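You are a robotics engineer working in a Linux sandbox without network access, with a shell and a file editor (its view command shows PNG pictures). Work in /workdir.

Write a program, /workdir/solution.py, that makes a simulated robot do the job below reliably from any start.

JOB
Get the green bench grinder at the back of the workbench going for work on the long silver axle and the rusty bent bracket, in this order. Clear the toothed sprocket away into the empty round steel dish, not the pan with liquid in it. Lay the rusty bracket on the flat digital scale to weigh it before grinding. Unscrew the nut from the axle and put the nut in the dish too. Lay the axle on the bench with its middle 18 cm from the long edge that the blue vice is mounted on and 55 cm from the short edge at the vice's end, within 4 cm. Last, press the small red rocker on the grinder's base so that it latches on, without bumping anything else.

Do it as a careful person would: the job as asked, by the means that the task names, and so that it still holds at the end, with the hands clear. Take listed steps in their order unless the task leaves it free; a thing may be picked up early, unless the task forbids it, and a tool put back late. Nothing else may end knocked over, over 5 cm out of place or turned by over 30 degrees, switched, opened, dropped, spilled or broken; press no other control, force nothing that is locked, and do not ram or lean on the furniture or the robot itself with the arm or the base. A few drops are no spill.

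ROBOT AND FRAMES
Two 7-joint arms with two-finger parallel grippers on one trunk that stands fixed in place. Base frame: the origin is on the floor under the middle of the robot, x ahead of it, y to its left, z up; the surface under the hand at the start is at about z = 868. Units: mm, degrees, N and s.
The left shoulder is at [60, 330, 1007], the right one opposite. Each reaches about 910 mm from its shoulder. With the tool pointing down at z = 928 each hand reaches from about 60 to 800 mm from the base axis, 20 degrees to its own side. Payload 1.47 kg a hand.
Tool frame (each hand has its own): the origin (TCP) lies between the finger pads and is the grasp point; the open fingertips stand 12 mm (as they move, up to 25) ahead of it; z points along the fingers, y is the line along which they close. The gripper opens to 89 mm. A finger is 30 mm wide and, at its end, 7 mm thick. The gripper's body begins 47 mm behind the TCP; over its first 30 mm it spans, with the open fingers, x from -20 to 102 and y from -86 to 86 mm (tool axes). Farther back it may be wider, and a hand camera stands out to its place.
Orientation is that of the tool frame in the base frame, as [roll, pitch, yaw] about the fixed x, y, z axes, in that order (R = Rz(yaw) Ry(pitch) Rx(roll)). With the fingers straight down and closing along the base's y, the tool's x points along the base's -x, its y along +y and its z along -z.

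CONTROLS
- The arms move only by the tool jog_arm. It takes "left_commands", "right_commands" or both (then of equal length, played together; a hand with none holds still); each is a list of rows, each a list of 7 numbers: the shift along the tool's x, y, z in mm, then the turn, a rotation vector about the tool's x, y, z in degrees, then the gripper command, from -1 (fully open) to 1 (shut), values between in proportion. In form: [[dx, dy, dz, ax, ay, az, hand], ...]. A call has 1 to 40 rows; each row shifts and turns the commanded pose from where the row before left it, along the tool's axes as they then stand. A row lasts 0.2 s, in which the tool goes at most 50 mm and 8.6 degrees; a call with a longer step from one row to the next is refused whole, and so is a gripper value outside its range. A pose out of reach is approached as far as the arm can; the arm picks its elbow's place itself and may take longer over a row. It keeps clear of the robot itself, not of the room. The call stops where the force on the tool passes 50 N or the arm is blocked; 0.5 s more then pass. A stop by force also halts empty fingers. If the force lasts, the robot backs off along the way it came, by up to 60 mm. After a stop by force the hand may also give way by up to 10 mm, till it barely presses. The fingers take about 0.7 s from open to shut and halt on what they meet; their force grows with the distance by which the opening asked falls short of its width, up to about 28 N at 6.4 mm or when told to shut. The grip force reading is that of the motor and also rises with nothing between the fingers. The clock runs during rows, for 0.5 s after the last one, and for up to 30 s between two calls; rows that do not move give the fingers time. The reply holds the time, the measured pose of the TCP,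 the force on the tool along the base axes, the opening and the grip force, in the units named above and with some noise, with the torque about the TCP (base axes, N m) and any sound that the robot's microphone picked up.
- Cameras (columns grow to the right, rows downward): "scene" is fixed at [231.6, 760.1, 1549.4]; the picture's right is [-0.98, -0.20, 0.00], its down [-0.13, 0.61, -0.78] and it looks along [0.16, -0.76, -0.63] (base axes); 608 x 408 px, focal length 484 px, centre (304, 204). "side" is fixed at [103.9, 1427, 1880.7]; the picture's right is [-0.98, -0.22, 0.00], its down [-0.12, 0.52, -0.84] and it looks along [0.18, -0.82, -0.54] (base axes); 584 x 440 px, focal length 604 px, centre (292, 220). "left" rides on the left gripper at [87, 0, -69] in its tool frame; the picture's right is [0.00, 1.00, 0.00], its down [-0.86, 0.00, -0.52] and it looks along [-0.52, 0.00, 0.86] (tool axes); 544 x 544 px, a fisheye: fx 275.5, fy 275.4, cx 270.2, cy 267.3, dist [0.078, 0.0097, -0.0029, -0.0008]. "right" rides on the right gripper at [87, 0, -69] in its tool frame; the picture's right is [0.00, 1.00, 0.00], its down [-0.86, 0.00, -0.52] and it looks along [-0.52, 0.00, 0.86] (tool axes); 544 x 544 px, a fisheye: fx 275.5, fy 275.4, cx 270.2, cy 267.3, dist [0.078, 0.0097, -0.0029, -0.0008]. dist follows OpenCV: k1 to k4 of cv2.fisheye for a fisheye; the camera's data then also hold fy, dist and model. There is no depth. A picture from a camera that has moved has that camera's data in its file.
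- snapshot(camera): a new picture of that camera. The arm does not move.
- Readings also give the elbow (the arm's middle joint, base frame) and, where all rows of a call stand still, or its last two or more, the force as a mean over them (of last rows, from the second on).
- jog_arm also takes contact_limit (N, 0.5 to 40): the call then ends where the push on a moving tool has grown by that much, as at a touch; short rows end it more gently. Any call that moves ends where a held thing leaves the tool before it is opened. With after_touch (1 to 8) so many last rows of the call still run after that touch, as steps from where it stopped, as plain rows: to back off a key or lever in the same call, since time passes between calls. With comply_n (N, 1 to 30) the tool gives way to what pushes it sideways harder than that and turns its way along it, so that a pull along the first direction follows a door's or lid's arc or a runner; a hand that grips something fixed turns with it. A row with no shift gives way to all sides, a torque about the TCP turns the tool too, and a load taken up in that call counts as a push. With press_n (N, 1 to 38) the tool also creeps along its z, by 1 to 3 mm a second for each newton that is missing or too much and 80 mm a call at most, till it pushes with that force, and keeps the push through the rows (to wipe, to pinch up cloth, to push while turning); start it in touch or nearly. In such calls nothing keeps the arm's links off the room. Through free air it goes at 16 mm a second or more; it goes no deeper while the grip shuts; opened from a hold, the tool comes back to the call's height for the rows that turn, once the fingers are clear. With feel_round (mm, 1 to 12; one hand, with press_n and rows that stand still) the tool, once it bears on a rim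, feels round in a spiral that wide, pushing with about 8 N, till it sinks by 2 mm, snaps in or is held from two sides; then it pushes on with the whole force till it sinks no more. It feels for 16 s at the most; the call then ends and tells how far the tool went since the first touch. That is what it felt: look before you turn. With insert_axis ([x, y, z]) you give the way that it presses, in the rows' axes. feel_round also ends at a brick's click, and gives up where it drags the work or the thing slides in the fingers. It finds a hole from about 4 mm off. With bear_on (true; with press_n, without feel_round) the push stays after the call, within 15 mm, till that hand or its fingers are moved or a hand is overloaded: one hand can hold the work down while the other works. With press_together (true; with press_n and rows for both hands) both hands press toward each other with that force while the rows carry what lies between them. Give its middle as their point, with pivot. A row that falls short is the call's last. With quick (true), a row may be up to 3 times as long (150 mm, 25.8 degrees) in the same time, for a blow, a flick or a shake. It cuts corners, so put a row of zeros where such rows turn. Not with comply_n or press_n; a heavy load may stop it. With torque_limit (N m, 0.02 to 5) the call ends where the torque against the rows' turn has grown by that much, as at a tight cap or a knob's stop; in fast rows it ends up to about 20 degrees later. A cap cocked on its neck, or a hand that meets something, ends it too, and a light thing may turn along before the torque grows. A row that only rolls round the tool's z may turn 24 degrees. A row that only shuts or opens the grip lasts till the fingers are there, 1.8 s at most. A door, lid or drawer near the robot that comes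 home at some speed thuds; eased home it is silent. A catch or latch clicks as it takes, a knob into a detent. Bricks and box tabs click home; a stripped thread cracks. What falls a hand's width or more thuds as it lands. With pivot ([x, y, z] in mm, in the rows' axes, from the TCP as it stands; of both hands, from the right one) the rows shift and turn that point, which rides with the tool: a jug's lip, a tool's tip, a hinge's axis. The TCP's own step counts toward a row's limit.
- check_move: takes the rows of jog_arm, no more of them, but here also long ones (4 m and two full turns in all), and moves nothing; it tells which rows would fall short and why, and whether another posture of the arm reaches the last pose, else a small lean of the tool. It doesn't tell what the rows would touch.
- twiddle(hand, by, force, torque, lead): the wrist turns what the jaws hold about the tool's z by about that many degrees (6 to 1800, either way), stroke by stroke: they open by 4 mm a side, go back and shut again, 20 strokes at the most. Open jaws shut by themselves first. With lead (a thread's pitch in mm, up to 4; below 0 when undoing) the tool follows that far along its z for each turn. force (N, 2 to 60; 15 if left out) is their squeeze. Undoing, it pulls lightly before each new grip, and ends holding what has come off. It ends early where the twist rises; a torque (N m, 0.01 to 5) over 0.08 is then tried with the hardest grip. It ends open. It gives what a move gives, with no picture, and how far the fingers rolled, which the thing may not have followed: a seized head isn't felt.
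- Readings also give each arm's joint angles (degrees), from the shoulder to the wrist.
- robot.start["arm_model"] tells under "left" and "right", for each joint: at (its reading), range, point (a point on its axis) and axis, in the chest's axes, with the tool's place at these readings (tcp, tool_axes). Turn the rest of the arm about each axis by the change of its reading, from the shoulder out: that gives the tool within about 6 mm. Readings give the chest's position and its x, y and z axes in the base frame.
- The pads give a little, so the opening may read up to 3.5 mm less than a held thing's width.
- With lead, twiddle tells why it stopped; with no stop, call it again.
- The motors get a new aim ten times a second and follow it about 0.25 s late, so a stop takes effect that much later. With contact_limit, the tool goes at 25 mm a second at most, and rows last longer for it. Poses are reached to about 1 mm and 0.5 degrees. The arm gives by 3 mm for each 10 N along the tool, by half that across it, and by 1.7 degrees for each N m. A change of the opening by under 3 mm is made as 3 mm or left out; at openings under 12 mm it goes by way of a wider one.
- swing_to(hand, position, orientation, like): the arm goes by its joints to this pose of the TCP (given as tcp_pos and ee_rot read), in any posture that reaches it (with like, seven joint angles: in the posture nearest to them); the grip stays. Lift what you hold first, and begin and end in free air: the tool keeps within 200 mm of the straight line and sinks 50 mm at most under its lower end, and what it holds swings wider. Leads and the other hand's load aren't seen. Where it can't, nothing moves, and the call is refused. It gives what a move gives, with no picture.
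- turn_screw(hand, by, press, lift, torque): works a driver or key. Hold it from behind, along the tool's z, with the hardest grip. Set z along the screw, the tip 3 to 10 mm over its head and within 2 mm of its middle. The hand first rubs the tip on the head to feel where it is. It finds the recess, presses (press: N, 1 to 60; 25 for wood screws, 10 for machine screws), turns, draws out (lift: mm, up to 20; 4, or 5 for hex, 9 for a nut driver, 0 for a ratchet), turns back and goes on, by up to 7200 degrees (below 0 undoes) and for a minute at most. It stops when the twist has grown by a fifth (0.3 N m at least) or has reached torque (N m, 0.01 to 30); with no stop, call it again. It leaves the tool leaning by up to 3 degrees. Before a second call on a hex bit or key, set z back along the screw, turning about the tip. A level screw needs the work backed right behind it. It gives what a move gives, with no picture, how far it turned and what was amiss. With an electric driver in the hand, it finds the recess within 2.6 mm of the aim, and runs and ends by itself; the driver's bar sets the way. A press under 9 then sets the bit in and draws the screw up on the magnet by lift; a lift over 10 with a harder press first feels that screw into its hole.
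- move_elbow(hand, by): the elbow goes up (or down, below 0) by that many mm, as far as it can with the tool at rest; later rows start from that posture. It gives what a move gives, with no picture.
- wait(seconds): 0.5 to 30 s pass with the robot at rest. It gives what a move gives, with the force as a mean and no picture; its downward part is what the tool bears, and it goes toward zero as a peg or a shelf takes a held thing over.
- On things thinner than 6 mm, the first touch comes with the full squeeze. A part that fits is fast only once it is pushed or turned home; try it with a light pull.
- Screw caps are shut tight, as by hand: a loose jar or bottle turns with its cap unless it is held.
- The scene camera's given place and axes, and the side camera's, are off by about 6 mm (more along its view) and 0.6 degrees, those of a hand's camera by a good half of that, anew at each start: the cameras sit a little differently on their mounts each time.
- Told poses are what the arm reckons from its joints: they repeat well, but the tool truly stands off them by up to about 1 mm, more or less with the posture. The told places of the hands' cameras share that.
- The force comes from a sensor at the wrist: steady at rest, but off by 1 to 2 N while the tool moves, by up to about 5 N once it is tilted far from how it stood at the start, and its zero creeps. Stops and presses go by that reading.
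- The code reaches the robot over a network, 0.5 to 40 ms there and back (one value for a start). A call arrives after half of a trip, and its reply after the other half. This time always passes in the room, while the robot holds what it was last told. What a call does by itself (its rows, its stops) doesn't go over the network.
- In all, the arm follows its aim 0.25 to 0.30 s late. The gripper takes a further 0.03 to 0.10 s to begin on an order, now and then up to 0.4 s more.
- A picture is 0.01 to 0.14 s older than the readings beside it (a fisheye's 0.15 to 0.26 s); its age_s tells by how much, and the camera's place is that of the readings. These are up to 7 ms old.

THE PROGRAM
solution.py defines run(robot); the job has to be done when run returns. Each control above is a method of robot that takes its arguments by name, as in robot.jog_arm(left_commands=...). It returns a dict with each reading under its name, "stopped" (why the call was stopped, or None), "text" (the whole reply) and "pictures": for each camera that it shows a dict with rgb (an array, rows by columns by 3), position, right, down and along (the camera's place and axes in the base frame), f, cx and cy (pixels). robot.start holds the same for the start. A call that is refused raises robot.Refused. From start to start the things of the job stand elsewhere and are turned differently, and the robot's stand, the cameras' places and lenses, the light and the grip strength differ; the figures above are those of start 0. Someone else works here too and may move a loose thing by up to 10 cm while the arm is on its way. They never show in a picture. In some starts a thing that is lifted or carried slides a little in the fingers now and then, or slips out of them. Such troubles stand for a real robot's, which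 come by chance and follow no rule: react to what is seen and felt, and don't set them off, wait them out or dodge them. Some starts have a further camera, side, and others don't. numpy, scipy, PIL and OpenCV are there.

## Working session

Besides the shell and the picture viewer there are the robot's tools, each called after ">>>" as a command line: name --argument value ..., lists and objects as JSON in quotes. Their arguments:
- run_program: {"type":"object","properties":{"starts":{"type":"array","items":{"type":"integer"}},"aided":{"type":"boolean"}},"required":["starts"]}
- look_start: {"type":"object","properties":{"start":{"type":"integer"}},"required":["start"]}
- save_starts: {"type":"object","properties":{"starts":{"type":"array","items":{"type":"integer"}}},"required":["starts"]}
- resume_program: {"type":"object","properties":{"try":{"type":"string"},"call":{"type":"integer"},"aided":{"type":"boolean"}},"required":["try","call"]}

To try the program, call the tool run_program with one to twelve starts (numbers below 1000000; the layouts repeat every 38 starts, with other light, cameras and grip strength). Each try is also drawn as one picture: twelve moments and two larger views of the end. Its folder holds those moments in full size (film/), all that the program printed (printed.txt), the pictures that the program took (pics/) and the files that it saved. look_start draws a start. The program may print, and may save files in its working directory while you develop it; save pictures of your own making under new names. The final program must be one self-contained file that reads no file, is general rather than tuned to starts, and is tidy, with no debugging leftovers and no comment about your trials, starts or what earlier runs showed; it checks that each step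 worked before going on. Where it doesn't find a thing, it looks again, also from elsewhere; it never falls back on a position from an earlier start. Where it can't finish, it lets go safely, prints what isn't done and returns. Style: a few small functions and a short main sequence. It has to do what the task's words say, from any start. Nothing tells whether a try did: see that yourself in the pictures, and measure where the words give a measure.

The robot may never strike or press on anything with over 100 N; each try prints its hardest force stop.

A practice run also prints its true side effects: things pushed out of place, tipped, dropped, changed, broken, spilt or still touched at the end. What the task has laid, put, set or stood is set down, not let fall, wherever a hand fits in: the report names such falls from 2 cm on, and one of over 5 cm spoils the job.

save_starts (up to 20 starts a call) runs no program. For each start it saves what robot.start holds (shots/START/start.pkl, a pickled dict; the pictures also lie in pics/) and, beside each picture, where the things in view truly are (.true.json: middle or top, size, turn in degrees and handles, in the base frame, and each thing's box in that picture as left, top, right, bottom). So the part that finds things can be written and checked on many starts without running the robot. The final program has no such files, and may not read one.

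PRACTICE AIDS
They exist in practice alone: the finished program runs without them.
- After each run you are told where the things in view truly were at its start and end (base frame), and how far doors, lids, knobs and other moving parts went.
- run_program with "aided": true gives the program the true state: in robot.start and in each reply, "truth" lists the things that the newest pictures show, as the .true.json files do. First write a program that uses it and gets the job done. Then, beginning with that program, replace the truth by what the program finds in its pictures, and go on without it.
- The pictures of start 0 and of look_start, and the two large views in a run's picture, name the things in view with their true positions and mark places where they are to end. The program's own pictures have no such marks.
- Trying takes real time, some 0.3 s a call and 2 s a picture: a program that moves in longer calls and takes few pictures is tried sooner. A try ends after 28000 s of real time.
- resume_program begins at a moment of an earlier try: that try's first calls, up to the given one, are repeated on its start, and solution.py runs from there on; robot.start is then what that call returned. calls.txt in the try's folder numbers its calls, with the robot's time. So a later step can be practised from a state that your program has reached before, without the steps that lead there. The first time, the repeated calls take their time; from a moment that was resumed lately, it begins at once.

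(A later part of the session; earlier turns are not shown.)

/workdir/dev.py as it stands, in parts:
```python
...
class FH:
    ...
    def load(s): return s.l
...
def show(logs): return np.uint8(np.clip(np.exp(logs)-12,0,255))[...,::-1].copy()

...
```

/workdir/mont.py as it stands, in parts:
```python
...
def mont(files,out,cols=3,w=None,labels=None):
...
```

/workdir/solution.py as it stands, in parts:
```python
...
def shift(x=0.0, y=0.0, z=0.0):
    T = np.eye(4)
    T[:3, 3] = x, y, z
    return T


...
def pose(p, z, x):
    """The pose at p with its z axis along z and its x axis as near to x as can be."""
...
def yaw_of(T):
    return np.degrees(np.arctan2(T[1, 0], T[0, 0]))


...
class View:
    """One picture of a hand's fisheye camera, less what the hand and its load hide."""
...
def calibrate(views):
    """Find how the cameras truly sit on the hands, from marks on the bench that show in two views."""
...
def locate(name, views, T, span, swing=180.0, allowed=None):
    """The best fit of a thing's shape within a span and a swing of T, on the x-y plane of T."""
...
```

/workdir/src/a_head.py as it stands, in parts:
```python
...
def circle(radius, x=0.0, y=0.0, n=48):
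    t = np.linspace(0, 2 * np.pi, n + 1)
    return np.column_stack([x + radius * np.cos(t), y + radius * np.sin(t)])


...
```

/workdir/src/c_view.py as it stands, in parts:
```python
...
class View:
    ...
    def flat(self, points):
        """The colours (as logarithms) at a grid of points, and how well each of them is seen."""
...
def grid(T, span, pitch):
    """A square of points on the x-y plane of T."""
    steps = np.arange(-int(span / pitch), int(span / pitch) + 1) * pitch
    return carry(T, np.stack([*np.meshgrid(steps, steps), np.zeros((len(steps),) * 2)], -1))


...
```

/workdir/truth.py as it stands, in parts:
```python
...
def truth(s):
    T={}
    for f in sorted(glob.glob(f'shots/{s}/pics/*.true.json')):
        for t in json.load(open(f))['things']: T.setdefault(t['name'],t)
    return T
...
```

```bash
cd /workdir && cat src/b_hand.py src/d_plan.py; cat dev.py axflip.py truth.py src/z_log.py src/z_true.py
```

```text
# ---------------------------------------------------------------- one arm

class Hand:
    def __init__(self, robot, side, readings):
        self.robot, self.side, self.readings = robot, side, readings
        self.aim = self.measured()
        self.asked = FULL_OPEN
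        self.mount, self.wood = np.zeros(6), []
        self.held, self.failed, self.heard = None, [], ""

    def read(self, key):
        return self.readings[f"{self.side}_{key}"]

    def measured(self):
        return shift(*self.read("tcp_pos")) @ turn("xyz", *self.read("ee_rot"))

    def here(self):
        """The commanded pose, which falls back to the measured one where the arm did not follow."""
        now = self.measured()
        if gap(now, self.aim) > 2.5 or angle(now, self.aim) > 1.5:
            self.aim = now
        return self.aim

    def call(self, control, **arguments):
        reply = getattr(self.robot, control)(**arguments)
        self.readings.update(reply)
        self.heard += "".join(line for line in reply["text"].splitlines() if line.startswith("heard"))
        return reply

    def jog(self, rows, **options):
        command = float(np.clip(1 - 2 * self.asked / FULL_OPEN, -1, 1))
        rows = [[*map(float, row), command] for row in rows]
        return self.call("jog_arm", **{f"{self.side}_commands": rows}, **options)

    def follow(self, path, **options):
        """Go through the poses; False if the call was stopped on the way."""
        for i in range(0, len(path), 40):
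            part = [self.here()] + path[i:i + 40]
            steps = [inv(A) @ B for A, B in zip(part, part[1:])]
            rows = [[*S[:3, 3], *Rotation.from_matrix(S[:3, :3]).as_rotvec(degrees=True)] for S in steps]
            stopped = self.jog(rows, **options)["stopped"]
            self.aim = self.measured() if stopped else part[-1]
            if stopped:
                return False
        return True

    def go(self, T, pace=25.0, **options):
        return self.follow(straight(self.here(), T, pace), **options)

    def feel(self, T, force=3.5, pace=5.0):
        """Go straight toward T, gently; True if something was touched on the way."""
        return not self.go(T, pace, contact_limit=force)

    def grip(self, opening):
        self.asked = opening
        self.jog([[0] * 6])

    def spans(self, width):
        return max(width - 4, 2) < self.read("width") < width + 4

    def holds(self):
        """Whether the thing that was taken is still between the fingers, though it may have slid in them."""
        if self.held and not self.spans(self.held.width):
            self.grip(0)
            self.held = self.held._replace(width=self.read("width")) if self.read("width") > 2 else None
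        return self.held is not None

    def load(self):
        return load_points(self.held) if self.held else NOTHING

    def ends(self, T):
        """The present pose and T as stops of a sweep, which rolls the way that the last joint allows."""
        first, last = (np.r_[S[:3, 3], S[:3, 2], roll_of(self.side, S)] for S in (self.here(), T))
        joint = self.read("joint angles")[6] * (1 if self.side == "right" else -1)
        first[6] += 360 * round((joint - first[6]) / 360)
        return first, last

    def travel(self, T, things):
        """Go to T through free air, higher up and nearer the shoulder where the straight way is tight."""
        first, last = self.ends(T)
        points, best = np.vstack([hand_points(self.read("width")), self.load()]), None
        for rise, pull in ((0, 0), (40, 0), (30, 60), (80, 40), (80, 120), (140, 120), (160, 220)):
            height = min(first[2], last[2]) + rise
            stops = [first, *(self.drawn_in(stop, height, pull) for stop in (first, last) if rise), last]
            path = [P for a, b in zip(stops, stops[1:]) for P in sweep(self.side, a, b)]
            room = min(clearance(path, points, things), 30) - 20 * (not all(reaches(self.side, P) for P in path))
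            if best is None or room > best[0] + 3:
                best = room, path
            if room >= 27:
                break
        arrived = self.follow(best[1]) and gap(self.measured(), T) < 6 and angle(self.measured(), T) < 3
        if arrived and self.read("elbow")[2] < 1180:
            self.call("move_elbow", hand=self.side, by=80)
        return arrived

    def drawn_in(self, stop, height, pull):
        arm = (stop[:3] - SHOULDER[self.side])[:2]
        return np.r_[stop[:2] - unit(arm) * np.clip(norm(arm) - 380, 0, pull), max(height, stop[2]), stop[3:]]

    def unwind(self, posture):
        """Where the upper arm has twisted away from a posture, swing it back, with the tool in free air."""
        if abs(self.read("joint angles")[2] - posture[2]) > 30:
            with contextlib.suppress(self.robot.Refused):
                self.call("swing_to", hand=self.side, position=[*map(float, self.read("tcp_pos"))],
                          orientation=[*map(float, self.read("ee_rot"))], like=posture)

    def look(self, at_load=False):
        self.call("wait", seconds=0.5)
        picture = self.call("snapshot", camera=self.side)["pictures"][self.side]
        return View(self, picture, NOTHING if at_load else self.load())


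# ---------------------------------------------------------------- grips and resting places

Grip = namedtuple("Grip", "name tool opening width cost low", defaults=[False])
Plan = namedtuple("Plan", "score hand grip tool hover opening", defaults=[0])
NO_PLAN = Plan(-np.inf, None, None, None, None)
TOP_DOWN = turn("x", 180)
HOVER = 105.0


def grips(name):
    """Ways to take a thing: the tool's pose in the thing's frame, the opening before and the width when held."""
    def pinch(place, opening, width, cost=0.0):
        return Grip(name, place @ shift(z=tip(width) + 0.7) @ TOP_DOWN, opening, width, cost, low=True)

    if name == "sprocket":
        return [pinch(turn("z", 90 + (k + 0.5) * 360 / 14), opening, 72, cost)
                for k in range(14) for opening, cost in ((FULL_OPEN, 0), (81, 4))]
    if name == "nut":
        return [pinch(turn("z", 60 * k), opening, 19, cost) for k in range(6) for opening, cost in ((40, 0), (28, 3))]
    if name != "bracket":
        return [pinch(shift(x) @ turn("z", flip), opening, 12, abs(x) / 4 + (45 - opening) / 5)
                for x in (0, 15, -15, -35) for opening in (45, 26) for flip in (180, 0)[:1 + (name == "shaft")]]
    out = [pinch(shift(x) @ turn("z", flip), 44, 30, 6 + abs(x - 10) / 8) for x in (10, -10) for flip in (0, 180)]
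    for lean, flip in itertools.product((0, 12, -12, 22, -22, 32, -32, 42, -42), (0, 180)):
        tool = shift(z=18 + 15 * abs(np.sin(np.radians(lean)))) @ turn("y", lean) @ TOP_DOWN @ turn("z", flip)
        tool = tool @ shift(z=-14)
        for aside, (opening, cost) in itertools.product((0, 8, -8), ((34, 0), (18, 3))):
            at_tab = shift(57.3, aside) @ turn("z", 90) @ tool
            out.append(Grip(name, at_tab, opening, 4.5, abs(lean) / 8 + abs(aside) / 3 + cost))
        out.append(Grip(name, shift(55, 0, -2) @ tool, 50, 30, 8 + abs(lean) / 8))
    return out


def load_points(grip):
    return carry(inv(grip.tool), thing_points(grip.name))


def berths(things, name, onto):
    """Where a thing may be set down: its pose there, the lean of the hand, and a cost."""
    yaws = [turn("z", a) for a in range(0, 360, 20)]
    place = things[onto] @ shift(z=FLOOR[onto])
    if onto == "bench":
        return [(place @ shift(x, y) @ yaw, 0, abs(y - 400) / 100)
                for x in (110, 200, 290) for y in (280, 350, 420, 650) for yaw in yaws[::3]]
    if onto == "scale":
        return [(place @ shift(x) @ yaw, 0, (18 - x) / 4) for x in (18, 0) for yaw in yaws]
    if onto == "mark":
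        return [(place @ shift(x, y) @ turn("z", a), 0, np.hypot(x, y) / 6 + abs(np.cos(np.radians(a))) * 4)
                for x, y in [(0, 0), *circle(24, n=8)[1:]] for a in range(0, 360, 15)]
    if name == "sprocket":
        return [(place @ yaw @ shift(aside), lean, lean / 3 + (aside == 0) * 4)
                for lean in (0, 8, 16) for aside in (13, -13, 0) for yaw in yaws]
    spots = [place @ yaw @ shift(aside) for aside in (42, 36, 26) for yaw in yaws]
    return [(spot @ turn("z", a), lean, lean / 5 + max(53 - gap(spot, things["sprocket"]), 0) + (a % 180 > 0) * 3)
            for spot in spots for a in range(0, 360, 45) for lean in (0, 12, 24)]


def best_way(hand, T, opening, things, carried=NOTHING, lifted=NOTHING, least=1.5):
    """(score, hover pose) of the freest straight way up from a pose at the work, with a load set down or taken up."""
    best, points = (-np.inf, None), hand_points(opening)
    if not reaches(hand.side, T) or carry(T, points[points[:, 2] < -40])[:, 2].min() < BENCH + 12:
        return best
    if any(gap(T, failed) < 12 and angle(T, failed) < 10 for failed in hand.failed):
        return best
    for way in [UP] + [-T[:3, 2]] * int(T[2, 2] > -0.99) + [UP - [0.6, 0, 0]] * (len(lifted) > 0):
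        path = [shift(*way * height / way[2]) @ T for height in (0, 12, 25, 45, 70, HOVER)]
        room = min(clearance(path, np.vstack([points, carried]), things), 12)
        if len(lifted) and room > best[0]:
            room -= max(min(clearance([T], lifted, things), 6) - clearance(path[1:], lifted, things), 0)
        if room > max(least, best[0] + 0.5) and reaches(hand.side, path[-1]):
            best = room, path[-1]
        if best[0] == 12:
            break
    return best[0] - strain(hand.side, T), best[1]


def detour(hand, T):
    """A small cost for leaving the hand's present pose."""
    return min(norm((T - hand.here())[:2, 3]) / 80 + angle(T, hand.here()) / 15, 2.0)


def leaned(side, T, degrees, ahead=16):
    """T tipped about the fingertips, so that the fingers point further out from the shoulder."""
    tips = shift(*carry(T, [0, 0, ahead]))
    out = turn("z", np.degrees(np.arctan2(*(T[:3, 3] - SHOULDER[side])[1::-1])))
    return tips @ out @ turn("y", -degrees) @ inv(out) @ inv(tips) @ T


def plan_berth(things, hand, grip, onto):
    """The best way to set down a thing that is held with this grip."""
    load = load_points(grip)
    around, best = without(things, grip.name, {"scale": "scale", "dish": "sprocket"}.get(onto)), NO_PLAN
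    for rest, lean, cost in sorted(berths(things, grip.name, onto), key=lambda berth: berth[2]):
        if grip.name in ROUND:
            rest = rest @ turn("z", -yaw_of(grip.tool))
        T = leaned(hand.side, rest @ grip.tool, lean)
        cost += detour(hand, T)
        if 12 - cost - strain(hand.side, T) > best.score:
            score, hover = best_way(hand, T, grip.width + 10, around, carried=load)
            if score - cost > best.score:
                best = Plan(score - cost, hand, grip, T, hover)
    return best


def plan_grip(things, hands, name, onto):
    """The best way to take a thing, with a grip in which it can also be set down."""
    place, options = things[name], []
    around = without(things, name, "scale" if abs(place[2, 3] - BENCH - FLOOR["scale"]) < 1 else name)
    for grip, hand in itertools.product(grips(name), hands):
        T = shift(*12 * place[:2, 2], place[2, 3] - BENCH) @ lying(place) @ grip.tool
        if abs(T[:3, 1] @ place[:3, 2]) < 0.21:  # A thing that leans is taken across its level width.
            score, hover = best_way(hand, T, grip.opening, around, lifted=carry(inv(T) @ place, thing_points(name)))
            far = norm((T[:3, 3] - SHOULDER[hand.side])[:2]) / 200
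            options.append(Plan(score - grip.cost - far - detour(hand, T), hand, grip, T, hover, grip.opening))
    best, onward = NO_PLAN, {}
    for plan in sorted(options, key=lambda option: -option.score):
        if plan.score + 12 > best.score:
            key = plan.hand.side, (name not in ROUND) and plan.grip.tool[:3, :3].round(1).tobytes()
            if key not in onward:
                onward[key] = max(plan_berth(things, plan.hand, plan.grip, onto).score, -40)
            if plan.score + onward[key] > best.score:
                best = plan._replace(score=plan.score + onward[key])
    return best


def plan_press(things, hands):
    """The best way to set shut fingertips just before the lower half of the rocker."""
    best = NO_PLAN
    for hand, lean, aside in itertools.product(hands, (22, 26, 30, 33), (0, -12, -25, 12, 25, -40, 40)):
        T = things["grinder"] @ shift(-7, 0, 20) @ turn("z", aside) @ turn("y", 180 - lean) @ shift(15, 0, -tip(0))
        score, hover = best_way(hand, T, 0, without(things), least=3.5)
        cost = abs(aside) / 20 + abs(lean - 26) / 10 + abs(T[1, 3] - SHOULDER[hand.side][1]) / 100
        if score - cost > best.score:
            best = Plan(score - cost, hand, None, T, hover)
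    return best


def plan_slide(things, hands, name, planner, distances):
    """(way to set shut fingertips on a thing, their stroke) so that the planner then finds room."""
    inside = name == "dish"
    group = {name, "sprocket", "nut"} & set(things) if inside else {name}
    around = without(things, *group)
    bearings = (180, 150, -150, 120, -120, 90, -90, 60, -60, 0)
    for margin, distance, bearing in itertools.product((4, -2), distances, bearings):
        way = (things["bench"] @ turn("z", bearing))[:3, 0]
        after = things | {member: shift(*way * distance) @ things[member] for member in group}
        if ((inv(things["bench"]) @ after[name])[:2, 3].min() < 50
                or clearance([after[name]], thing_points(name), around) < margin or planner(after).score < -3):
            continue
        tips, options = things[name][:3, 3] + (42 * way + 30 * UP if inside else 2 * UP), []
        for hand, roll, lean in itertools.product(hands, (0, 180) if inside else (0, 90, 180, 270), (0, 12, 24, 34)):
            T = leaned(hand.side, pose(tips, -UP, way) @ turn("z", roll + 90) @ shift(z=-tip(0)), lean, tip(0))
            score, hover = best_way(hand, T, 0, without(things) if inside else around)
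            options.append(Plan(score - lean / 8, hand, None, T, hover))
        best = max(options, key=lambda option: option.score)
        if best.hover is not None:
            return best, way * (distance + 25 * inside)
    raise Trouble(f"there is no room for a hand at the {name}")
import numpy as np, cv2, pickle, glob
import solution as S
from cam import shots
from mont import mont
class FH:
    def __init__(s,side): s.side=side; s.mount=np.zeros(6); s.wood=[]
    def read(s,k): return s.w
    def measured(s): return s.T
    def load(s): return s.l
def views(run,cal=True):
    d=shots(run if '/' in run else 'runs/'+run); H={k:FH(k) for k in('left','right')}; st=[]; V=[]
    for k,h in H.items():
        r=d['start']; h.w=r[k+'_width']; h.T=S.shift(*r[k+'_tcp_pos'])@S.turn('xyz',*r[k+'_ee_rot']); h.l=np.zeros((0,3)); st.append(S.View(h,r['pictures'][k]))
    for s in d['shots']:
        h=H[s['side']]; h.w,h.T,h.l=s['opening'],s['tool'],s['load']; v=S.View(h,s['picture'],h.l); v.shot=s; V.append(v)
    n=0
    while n<len(V) and any('survey' in w for w in V[n].shot['why']): n+=1
    res=S.calibrate(st+V[:n]) if cal else None
    return st,V,n,res
def show(logs): return np.uint8(np.clip(np.exp(logs)-12,0,255))[...,::-1].copy()

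def err(name,T,P):
    per=S.SHAPES[name][0] or 1e-9; d=(S.yaw_of(S.inv(P)@T)+per/2)%per-per/2
    e=S.carry(S.inv(P),T[:3,3])[:2] if name not in S.ROUND else (T-P)[:2,3]
    return np.r_[e,d]
import sys,glob,pickle; from dev import *; from truth import truth
for run in sorted(glob.glob('runs/0[01][0-9]_start*/shots.pkl')):
    run=run[:-10]
    if int(run[5:8])<9: continue
    s=int(run.split('start')[1])%38
    st,V,n,_=views(run)
    V=V[:min(n,8)]
    T=S.true_pose(truth(s),'axle'); b=S.true_pose(truth(s),'bench')
    f=S.search('axle',V,{'bench':b},b@S.shift(260,400),400)
    P=S.toward_nut(V,f.pose)
    shine = S.evidence(V, S.grid(P @ S.shift(z=12), 86, 1), "bright")[0].real[83:90]
    alt=[S.locate('axle',V,T@S.shift(x),3,2).score for x in(-19,19)]
    print(run[5:],'%.2f'%f.score,S.carry(S.inv(T),P[:3,3])[:2].round(1),round(S.yaw_of(S.inv(T)@P),1),'head %.2f thread %.2f'%(shine[:,:6].mean(),shine[:,-6:].mean()),np.round(alt,2),flush=True)
import json,glob,pickle,numpy as np
def truth(s):
    T={}
    for f in sorted(glob.glob(f'shots/{s}/pics/*.true.json')):
        for t in json.load(open(f))['things']: T.setdefault(t['name'],t)
    return T
def start(s): return pickle.load(open(f'shots/{s}/start.pkl','rb'))


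# ---- development only
import pickle, time, inspect
SEEN, SNAP, SHOTS = {}, {}, []
LOG = []
def log(*a):
    LOG.append(" ".join(map(str, a)))
_call, _look, _run = Hand.call, Hand.look, run
def call(self, control, **a):
    r = _call(self, control, **a)
    for t in r.get("truth") or []:
        old = SNAP.get(t["name"])
        if control == "snapshot": SNAP[t["name"]] = t
        if old and "centre" in t and control == "snapshot" and norm(np.subtract(old["centre"], t["centre"])) > 3 and "button" not in t["name"]:
            log("   truth:", t["name"], old["centre"], "->", t["centre"], t.get("yaw"), t.get("tilt"), t.get("foot_top_z"))
        SEEN[t["name"]] = t
        if "TRUE" in globals(): TRUE[t["name"]] = t
    if control not in ("snapshot", "wait"):
        extra = r["text"].split("chest axes")[-1].split("\n", 1)[1:]
        why = [f.function for f in inspect.stack()[1:9] if f.function not in ("jog", "follow", "go", "<lambda>", "run")][:3]
        log(f"{r['time']:6.1f} {self.side[0]}", "/".join(why), self.read("tcp_pos"), "w", self.read("width"), "F", self.read("wrist_force"),
              "E", int(self.read("elbow")[2]), "J", [int(j) for j in self.read("joint angles")], *[e.replace("\n", " | ").replace("the force on the tool changed by as much as was asked; the commanded pose now lies on the row's line, as far along as the tool got","TOUCH")[:250] for e in extra])
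    return r
def look(self, **k):
    v = _look(self, **k)
    why = [f.function for f in inspect.stack()[1:6]]
    SHOTS.append(dict(side=self.side, picture={k: x for k, x in v.lens.items() if k != "rgb"}, png=cv2.imencode(".png", v.lens["rgb"])[1], tool=self.measured(), opening=self.read("width"), load=self.load(), held=self.held and tuple(self.held), mount=self.mount.copy(), truth=dict(SEEN), now=[t["name"] for t in self.readings.get("truth") or []], why=why, time=self.readings["time"], things=dict(JOB[0].things), tools={h.side: (h.measured(), h.held and tuple(h.held)) for h in JOB[0].hands}))
    log("   look", len(SHOTS) - 1, self.side, why[:3])
    return v
Hand.call, Hand.look = call, look
def _wrap(fn, depth):
    def w(name, *a, **k):
        f = fn(name, *a, **k)
        if inspect.stack()[1].function in depth:
            log("     fit", name, "%.2f sh %.2f" % f[:2], f.pose[:3, 3].round(1), "%.1f" % yaw_of(f.pose))
        return f
    return w
locate, search, follow_up = _wrap(locate, ("seek", "reseat")), _wrap(search, ("seek",)), _wrap(follow_up, ("update",))
JOB = []
_init = Job.__init__
def init(self, robot):
    _init(self, robot); JOB.append(self)
Job.__init__ = init
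def run(robot):
    for t in robot.start.get("truth") or []:
        SEEN[t["name"]] = t
        if "TRUE" in globals(): TRUE[t["name"]] = t
    t0 = time.time()
    try:
        _run(robot)
    finally:
        pickle.dump(dict(start=robot.start, shots=SHOTS), open("shots.pkl", "wb"))
        open("log.txt", "w").write("\n".join(LOG) + "\n")
        print("real time %.0f cpu %.0f" % (time.time() - t0, time.process_time()))


# ---- development only
NAMES = {"sprocket": "greasy drive sprocket", "dish": "steel parts dish", "bracket": "rusty exhaust hanger",
         "axle": "front wheel axle", "shaft": "front wheel axle", "nut": "axle nut", "scale": "kitchen scale"}
TRUE = {}
def true_pose(TRUE, name):
    if name in NAMES:
        t = TRUE[NAMES[name]]
        yaw = t["yaw"] + {"scale": 90, "axle": -90, "shaft": -90}.get(name, 0)
        return shift(*t["centre"][:2], t["foot_top_z"][0]) @ turn("z", yaw)
    w = TRUE["workbench"]["top"]
    return shift(w[0] - 600, w[1] - 547.5, 868) @ shift(*{"bench": (240, -340), "mark": (420, 210), "grinder": (691.5, -120), "vice": (378, -170)}[name])
```

```bash
cd /workdir && ls runs/017_start1015 runs/017_start1015/pics runs/017_start1015/film; cat runs/017_start1015/printed.txt; cat runs/017_start1015/calls.txt | head -200
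```

```text
runs/017_start1015:
calls.txt
film
film.png
pics
printed.txt
solution.py

runs/017_start1015/film:
00_0s.png
01_18s.png
02_75s.png
03_100s.png
04_133s.png
05_172s.png
06_244s.png
07_291s.png
08_365s.png
09_443s.png
10_577s.png
11_668s.png

runs/017_start1015/pics:
000_left.json
000_left.png
000_right.json
000_right.png
000_scene.json
000_scene.png
000_side.json
000_side.png
006_right.json
006_right.png
009_right.json
009_right.png
013_right.json
013_right.png
016_right.json
016_right.png
021_left.json
021_left.png
025_left.json
025_left.png
028_left.json
028_left.png
032_left.json
032_left.png
036_left.json
036_left.png
047_left.json
047_left.png
059_left.json
059_left.png
064_left.json
064_left.png
075_left.json
075_left.png
086_left.json
086_left.png
091_left.json
091_left.png
102_left.json
102_left.png
176_right.json
176_right.png
185_right.json
185_right.png
190_left.json
190_left.png
200_left.json
200_left.png
206_right.json
206_right.png
1 6.4 s jog_arm
2 11.6 s jog_arm
3 12.6 s wait
4 12.6 s snapshot
5 15.1 s jog_arm
6 16.1 s wait
7 16.1 s snapshot
8 17.9 s jog_arm
9 18.9 s wait
10 18.9 s snapshot
11 21.7 s jog_arm
12 22.7 s wait
13 22.7 s snapshot
14 27.3 s jog_arm
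15 29.4 s jog_arm
16 30.5 s wait
17 30.5 s snapshot
18 33.6 s jog_arm
19 34.6 s wait
20 34.6 s snapshot
21 36.7 s jog_arm
22 37.8 s wait
23 37.8 s snapshot
24 41.3 s jog_arm
25 42.3 s wait
26 42.3 s snapshot
27 74.5 s jog_arm
28 75.6 s wait
29 75.6 s snapshot
30 79.2 s jog_arm
31 84.6 s jog_arm
32 85.3 s jog_arm
33 87.0 s jog_arm
34 87.9 s jog_arm
35 92.4 s jog_arm
36 95.8 s jog_arm
37 96.8 s wait
38 96.8 s snapshot
39 100.5 s jog_arm
40 104.4 s jog_arm
41 106.6 s jog_arm
42 108.0 s jog_arm
43 109.0 s jog_arm
44 110.9 s jog_arm
45 111.8 s jog_arm
46 112.8 s wait
47 112.9 s snapshot
48 120.2 s jog_arm
49 124.0 s jog_arm
50 125.0 s wait
51 125.0 s snapshot
52 132.6 s jog_arm
53 137.5 s jog_arm
54 138.7 s jog_arm
55 139.6 s jog_arm
56 144.1 s jog_arm
57 150.1 s jog_arm
58 151.1 s wait
59 151.1 s snapshot
60 171.8 s jog_arm
61 175.8 s jog_arm
62 177.9 s jog_arm
63 179.5 s jog_arm
64 180.4 s jog_arm
65 182.5 s jog_arm
66 183.9 s jog_arm
67 184.9 s wait
68 184.9 s snapshot
69 207.8 s jog_arm
70 210.8 s jog_arm
71 211.8 s wait
72 211.8 s snapshot
73 231.5 s jog_arm
74 236.7 s jog_arm
75 237.5 s jog_arm
76 238.6 s jog_arm
77 239.5 s jog_arm
78 244.1 s jog_arm
79 245.8 s jog_arm
80 246.8 s wait
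81 246.8 s snapshot
82 248.0 s jog_arm
83 252.9 s jog_arm
84 254.2 s jog_arm
85 256.8 s jog_arm
86 258.7 s jog_arm
87 259.6 s jog_arm
88 262.9 s jog_arm
89 273.9 s twiddle
90 274.8 s jog_arm
91 279.9 s jog_arm
92 290.8 s twiddle
93 291.7 s jog_arm
94 296.9 s jog_arm
95 307.7 s twiddle
96 308.7 s jog_arm
97 313.8 s jog_arm
98 324.7 s twiddle
99 325.7 s jog_arm
100 330.9 s jog_arm
101 341.8 s twiddle
102 342.7 s jog_arm
103 347.9 s jog_arm
104 358.7 s twiddle
105 359.7 s jog_arm
106 364.8 s jog_arm
107 375.7 s twiddle
108 376.6 s jog_arm
109 381.8 s jog_arm
110 392.6 s twiddle
111 393.6 s jog_arm
112 398.8 s jog_arm
113 409.8 s twiddle
114 410.5 s jog_arm
115 415.6 s jog_arm
116 426.7 s twiddle
117 427.6 s jog_arm
118 432.7 s jog_arm
119 443.4 s twiddle
120 444.3 s jog_arm
121 449.5 s jog_arm
122 460.6 s twiddle
123 461.6 s jog_arm
124 466.7 s jog_arm
125 477.7 s twiddle
126 478.7 s jog_arm
127 483.8 s jog_arm
128 494.6 s twiddle
129 495.6 s jog_arm
130 500.7 s jog_arm
131 511.6 s twiddle
132 512.5 s jog_arm
133 517.6 s jog_arm
134 528.9 s twiddle
135 529.8 s jog_arm
136 535.0 s jog_arm
137 543.3 s twiddle
138 545.7 s jog_arm
139 550.2 s jog_arm
140 554.1 s jog_arm
141 555.2 s wait
142 555.2 s snapshot
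143 558.0 s jog_arm
144 562.0 s jog_arm
145 564.1 s jog_arm
146 565.7 s jog_arm
147 567.0 s jog_arm
148 569.1 s jog_arm
149 570.3 s jog_arm
150 571.3 s wait
151 571.3 s snapshot
152 577.0 s jog_arm
153 582.0 s jog_arm
154 583.0 s wait
155 583.0 s snapshot
156 602.8 s jog_arm
157 606.7 s jog_arm
158 608.9 s jog_arm
159 610.4 s jog_arm
160 611.7 s jog_arm
161 613.9 s jog_arm
162 615.0 s jog_arm
163 616.0 s wait
164 616.0 s snapshot
165 633.5 s jog_arm
166 637.8 s jog_arm
167 646.3 s jog_arm
168 647.3 s wait
169 647.3 s snapshot
170 648.7 s jog_arm
171 653.7 s jog_arm
172 656.9 s jog_arm
173 658.0 s jog_arm
174 659.5 s jog_arm
175 667.9 s jog_arm
```

View /workdir/runs/017_start1015/film.png

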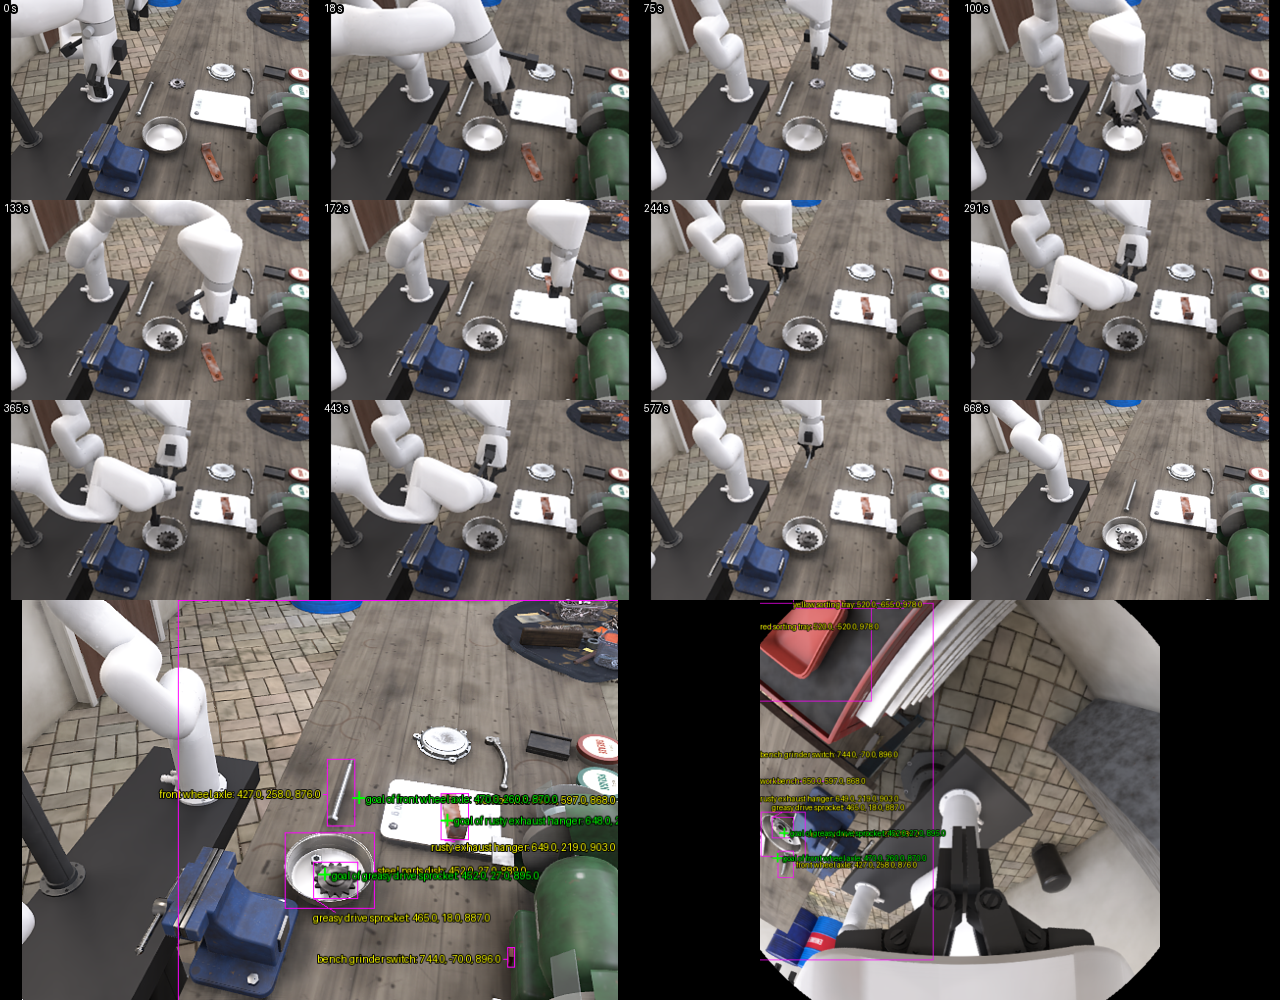

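```bash
cd /workdir && cat runs/017_start1015/pics/006_right.json; echo; cat cam.py mont.py; python3 -c "
from truth import *
T=truth(27)
for k,t in T.items(): print(k,{a:b for a,b in t.items() if a in('centre','top','size','yaw')})
"
```

```text
{"position": [410.7, -219.1, 1248.4], "right": [-0.0042, -1.0, 0.0028], "down": [-0.9924, 0.0045, 0.1228], "along": [-0.1228, -0.0023, -0.9924], "f": 275.5, "cx": 270.2, "cy": 267.3, "fy": 275.4, "dist": [0.078, 0.0097, -0.0029, -0.0008], "model": "fisheye", "age_s": 0.246}
import numpy as np, cv2, pickle
def project(c,P):
    d=np.asarray(P,float)-c['position']
    x,y,z=d@np.asarray(c['right']),d@np.asarray(c['down']),d@np.asarray(c['along'])
    if c.get('model')=='fisheye':
        r=np.hypot(x,y)+1e-9; t=np.arctan2(r,z); k=c['dist']; t2=t*t
        s=t*(1+t2*(k[0]+t2*(k[1]+t2*(k[2]+t2*k[3]))))/r
        return np.stack([c['cx']+c['f']*x*s,c['cy']+c['fy']*y*s],-1)
    return np.stack([c['cx']+c['f']*x/z,c['cy']+c['f']*y/z],-1)
def ray(c,uv):
    uv=np.asarray(uv,float); x=(uv[...,0]-c['cx'])/c['f']; y=(uv[...,1]-c['cy'])/c.get('fy',c['f'])
    if c.get('model')=='fisheye':
        rd=np.hypot(x,y)+1e-12; t=rd.copy(); k=c['dist']
        for _ in range(12):
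            t2=t*t; t=rd/(1+t2*(k[0]+t2*(k[1]+t2*(k[2]+t2*k[3]))))
        x,y,z=x/rd*np.sin(t),y/rd*np.sin(t),np.cos(t)
    else: z=np.ones_like(x)
    return x[...,None]*c['right']+y[...,None]*c['down']+z[...,None]*c['along']
def hit(c,uv,z):
    r=ray(c,uv); return c['position']+r*((z-c['position'][2])/r[...,2])[...,None]
def plane(c,o,u,v,nu,nv,res):
    a,b=np.meshgrid((np.arange(nu)-(nu-1)/2)*res,(np.arange(nv)-(nv-1)/2)*res)
    P=np.asarray(o,float)+a[...,None]*np.asarray(u,float)+b[...,None]*np.asarray(v,float)
    uv=project(c,P).astype(np.float32)
    return cv2.remap(c['rgb'],uv[...,0],uv[...,1],cv2.INTER_CUBIC)
def grid(im,res,step=10):
    im=np.ascontiguousarray(im[...,::-1]); h,w=im.shape[:2]
    for k in range(-100,100):
        x=int(round((w-1)/2+k*step/res)); y=int(round((h-1)/2+k*step/res))
        L=12 if k%5==0 else 6
        cv2.line(im,(x,0),(x,L),(0,255,255)); cv2.line(im,(0,y),(L,y),(0,255,255))
        for j in range(-100,100):
            yy=int(round((h-1)/2+j*step/res))
            if 0<=x<w and 0<=yy<h: im[yy,x]=(0,255,255) if k or j else (0,0,255); 
    cv2.drawMarker(im,(w//2,h//2),(0,0,255),cv2.MARKER_CROSS,8)
    return im
def load(f): return pickle.load(open(f,'rb'))
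def shots(run):
    d=pickle.load(open(run+'/shots.pkl','rb'))
    for s in d['shots']: s['picture']['rgb']=cv2.imdecode(s['png'],1)
    return d
import sys,cv2,numpy as np
def mont(files,out,cols=3,w=None,labels=None):
    ims=[cv2.imread(f) if isinstance(f,str) else f for f in files]
    if w: ims=[cv2.resize(i,(w,int(i.shape[0]*w/i.shape[1])),interpolation=cv2.INTER_AREA if w<i.shape[1] else cv2.INTER_CUBIC) for i in ims]
    H=max(i.shape[0] for i in ims);W=max(i.shape[1] for i in ims)
    rows=(len(ims)+cols-1)//cols
    M=np.zeros((H*rows,W*cols,3),np.uint8)
    for k,i in enumerate(ims):
        r,c=divmod(k,cols);M[r*H:r*H+i.shape[0],c*W:c*W+i.shape[1]]=i
        if labels: cv2.putText(M,str(labels[k]),(c*W+4,r*H+18),0,0.6,(0,255,255),2)
    cv2.imwrite(out,M)
greasy drive sprocket {'centre': [436.0, 340.0, 873.0], 'size': [75.0, 74.0, 10.0], 'yaw': -3.0}
steel parts dish {'centre': [452.0, 27.0, 889.0], 'size': [150.0, 146.0, 42.0], 'yaw': 85.0}
rusty exhaust hanger {'centre': [620.0, -33.0, 885.0], 'size': [120.0, 32.0, 35.0], 'yaw': 116.0}
kitchen scale pan {'top': [648.0, 220.0, 886.0], 'size': [146.0, 140.0], 'yaw': -90.0}
front wheel axle {'centre': [330.0, 209.0, 878.0], 'size': [22.0, 19.0, 198.0], 'yaw': 0.0}
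workbench {'top': [650.0, 597.0, 868.0], 'size': [1775.0, 720.0], 'yaw': -90.0}
bench grinder switch {'centre': [744.0, -70.0, 896.0]}
vice jaw {'centre': [300.0, -120.0, 938.0]}
vice screw bar {'centre': [225.0, -120.0, 914.0]}
axle nut {'centre': [330.0, 117.0, 878.0], 'size': [22.0, 19.0, 10.0], 'yaw': 0.0}
kitchen scale tare button {'centre': [544.0, 165.0, 887.0]}
kitchen scale {'centre': [630.0, 220.0, 877.0], 'size': [170.0, 220.0, 18.0], 'yaw': -90.0}
round engine cover {'centre': [622.0, 464.0, 877.0], 'size': [133.0, 129.0, 18.0], 'yaw': -70.0}
```

```bash
cd /workdir && cat > rp.py <<'EOF'
import numpy as np, cv2, json, glob, os
import solution as S
from dev import FH, show
from truth import truth
CAM=S.pose([87,0,-69],[-0.52,0,0.86],[0,1,0])
def pic(f):
    p=json.load(open(f)); p['rgb']=cv2.imread(f[:-5]+'.png')[...,::-1].copy(); return p
def allviews(run,cal=True):
    H={k:FH(k) for k in('left','right')}; st=[]; V=[]
    for f in sorted(glob.glob(run+'/pics/*_left.json')+glob.glob(run+'/pics/*_right.json')):
        if 'true' in f: continue
        p=pic(f); side='left' if 'left' in os.path.basename(f) else 'right'; h=H[side]
        T=S.shift(*p['position']); T[:3,:3]=np.column_stack([p[a] for a in('right','down','along')])
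        h.T=T@S.inv(CAM); h.w=88.8; v=S.View(h,p); v.f=f; v.tool=h.T
        (st if os.path.basename(f).startswith('000') else V).append(v)
    if cal: S.calibrate(st+V[:8])
    return st,V
def tp(s,name):
    w=truth(s%38)["workbench"]["top"]
    return S.shift(w[0] - 600, w[1] - 547.5, 868) @ S.shift(*{"bench": (240, -340), "mark": (420, 210), "grinder": (691.5, -120), "vice": (378, -170)}[name])
EOF
cat > t1.py <<'EOF'
import sys; from rp import *
for run in sorted(glob.glob('runs/017_*')):
    s=int(run.split('start')[1]); st,V=allviews(run); W=V[:8]
    v=S.locate('vice',W,S.shift(480,0,868),420,20); b=S.locate('bench',W,v.pose@S.shift(*S.VICE_TO_CORNER),70,15)
    e=lambda T,n: (np.round((T-tp(s,n))[:2,3],1),round(S.yaw_of(T),1))
    print(s,'vice %.2f'%v.score,e(v.pose,'vice'),'bench %.2f %.2f'%b[:2],e(b.pose,'bench'),'mark',e(b.pose@S.shift(180,550),'mark'),flush=True)
EOF
python3 t1.py
```

```text
1008 vice 1.82 (array([ 0.9, -1.1]), np.float64(0.0)) bench 1.74 1.00 (array([0.9, 0.9]), np.float64(-0.0)) mark (array([0.9, 0.9]), np.float64(-0.0))
1009 vice 1.89 (array([ 0.9, -0.6]), np.float64(0.0)) bench 1.65 1.00 (array([0.9, 1.4]), np.float64(-0.0)) mark (array([0.9, 1.4]), np.float64(-0.0))
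1010 vice 1.82 (array([ 1.9, -0.1]), np.float64(0.0)) bench 1.72 1.00 (array([1.9, 1.9]), np.float64(-0.0)) mark (array([1.9, 1.9]), np.float64(-0.0))
1012 vice 1.71 (array([-0.2, -0.1]), np.float64(0.0)) bench 1.72 1.00 (array([-2.2,  1.9]), np.float64(-0.3)) mark (array([0.9, 0.9]), np.float64(-0.3))
1013 vice 1.79 (array([-0.2, -0.1]), np.float64(0.0)) bench 1.70 1.00 (array([-0.2,  1.9]), np.float64(-0.0)) mark (array([-0.2,  1.9]), np.float64(-0.0))
1014 vice 1.78 (array([ 0.9, -0.1]), np.float64(0.0)) bench 1.69 1.00 (array([2.9, 1.9]), np.float64(-0.0)) mark (array([2.9, 1.9]), np.float64(-0.0))
1015 vice 1.72 (array([ 0.4, -0.6]), np.float64(0.0)) bench 1.52 1.00 (array([-45.6,   1.4]), np.float64(-0.0)) mark (array([-45.6,   1.4]), np.float64(-0.0))
1016 vice 1.49 (array([1.5, 0.4]), np.float64(0.0)) bench 1.57 1.00 (array([1.5, 2.4]), np.float64(-0.0)) mark (array([1.5, 2.4]), np.float64(-0.0))
1018 vice 1.86 (array([ 0.3, -2.2]), np.float64(0.0)) bench 1.69 1.00 (array([ 2.3, -0.2]), np.float64(-0.0)) mark (array([ 2.3, -0.2]), np.float64(-0.0))
1019 vice 1.83 (array([-0.7, -0.1]), np.float64(0.0)) bench 1.68 1.00 (array([1.3, 1.9]), np.float64(-0.0)) mark (array([1.3, 1.9]), np.float64(-0.0))
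1020 vice 1.55 (array([1.5, 0.4]), np.float64(0.0)) bench 1.59 1.00 (array([1.5, 2.4]), np.float64(-0.0)) mark (array([1.5, 2.4]), np.float64(-0.0))
1025 vice 1.79 (array([ 0.9, -0.1]), np.float64(0.0)) bench 1.71 1.00 (array([-1.1,  1.9]), np.float64(-0.3)) mark (array([1.9, 0.9]), np.float64(-0.3))
```

```bash
cd /workdir && cat > t2.py <<'EOF'
import sys; from rp import *; from mont import mont
ims=[]
for s in (1015,1016):
    run='runs/017_start%d'%s; st,V=allviews(run); W=V[:8]
    B=tp(s,'bench'); P=S.grid(B@S.shift(150,330),480,1.6)
    tot=0;w=0
    for v in W:
        l,d=v.flat(P); tot=tot+l*(d**2)[...,None]; w=w+d**2
    im=show(tot/(w[...,None]+1e-9))
    for dx,c in((0,(0,255,0)),(-46,(0,0,255))):
        for y in range(0,800,40):
            cv2.circle(im,(int(300+(dx-150)/1.6),int(300+(y-330)/1.6)),1,c,-1)
    ims.append(im[:,:380])
    print(s,[ (dx,round(S.locate('bench',W,B@S.shift(dx),1,0).score,2)) for dx in range(-66,67,12)])
mont(ims,'v/a.png',2)
EOF
python3 t2.py
```

```text
1015 [(-66, np.float64(1.14)), (-54, np.float64(1.51)), (-42, np.float64(1.51)), (-30, np.float64(1.38)), (-18, np.float64(1.1)), (-6, np.float64(1.47)), (6, np.float64(1.47)), (18, np.float64(1.13)), (30, np.float64(1.2)), (42, np.float64(1.2)), (54, np.float64(1.2)), (66, np.float64(1.15))]
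1016 [(-66, np.float64(0.73)), (-54, np.float64(0.73)), (-42, np.float64(0.8)), (-30, np.float64(0.8)), (-18, np.float64(0.82)), (-6, np.float64(1.59)), (6, np.float64(1.59)), (18, np.float64(1.12)), (30, np.float64(1.22)), (42, np.float64(1.23)), (54, np.float64(1.23)), (66, np.float64(1.21))]
```

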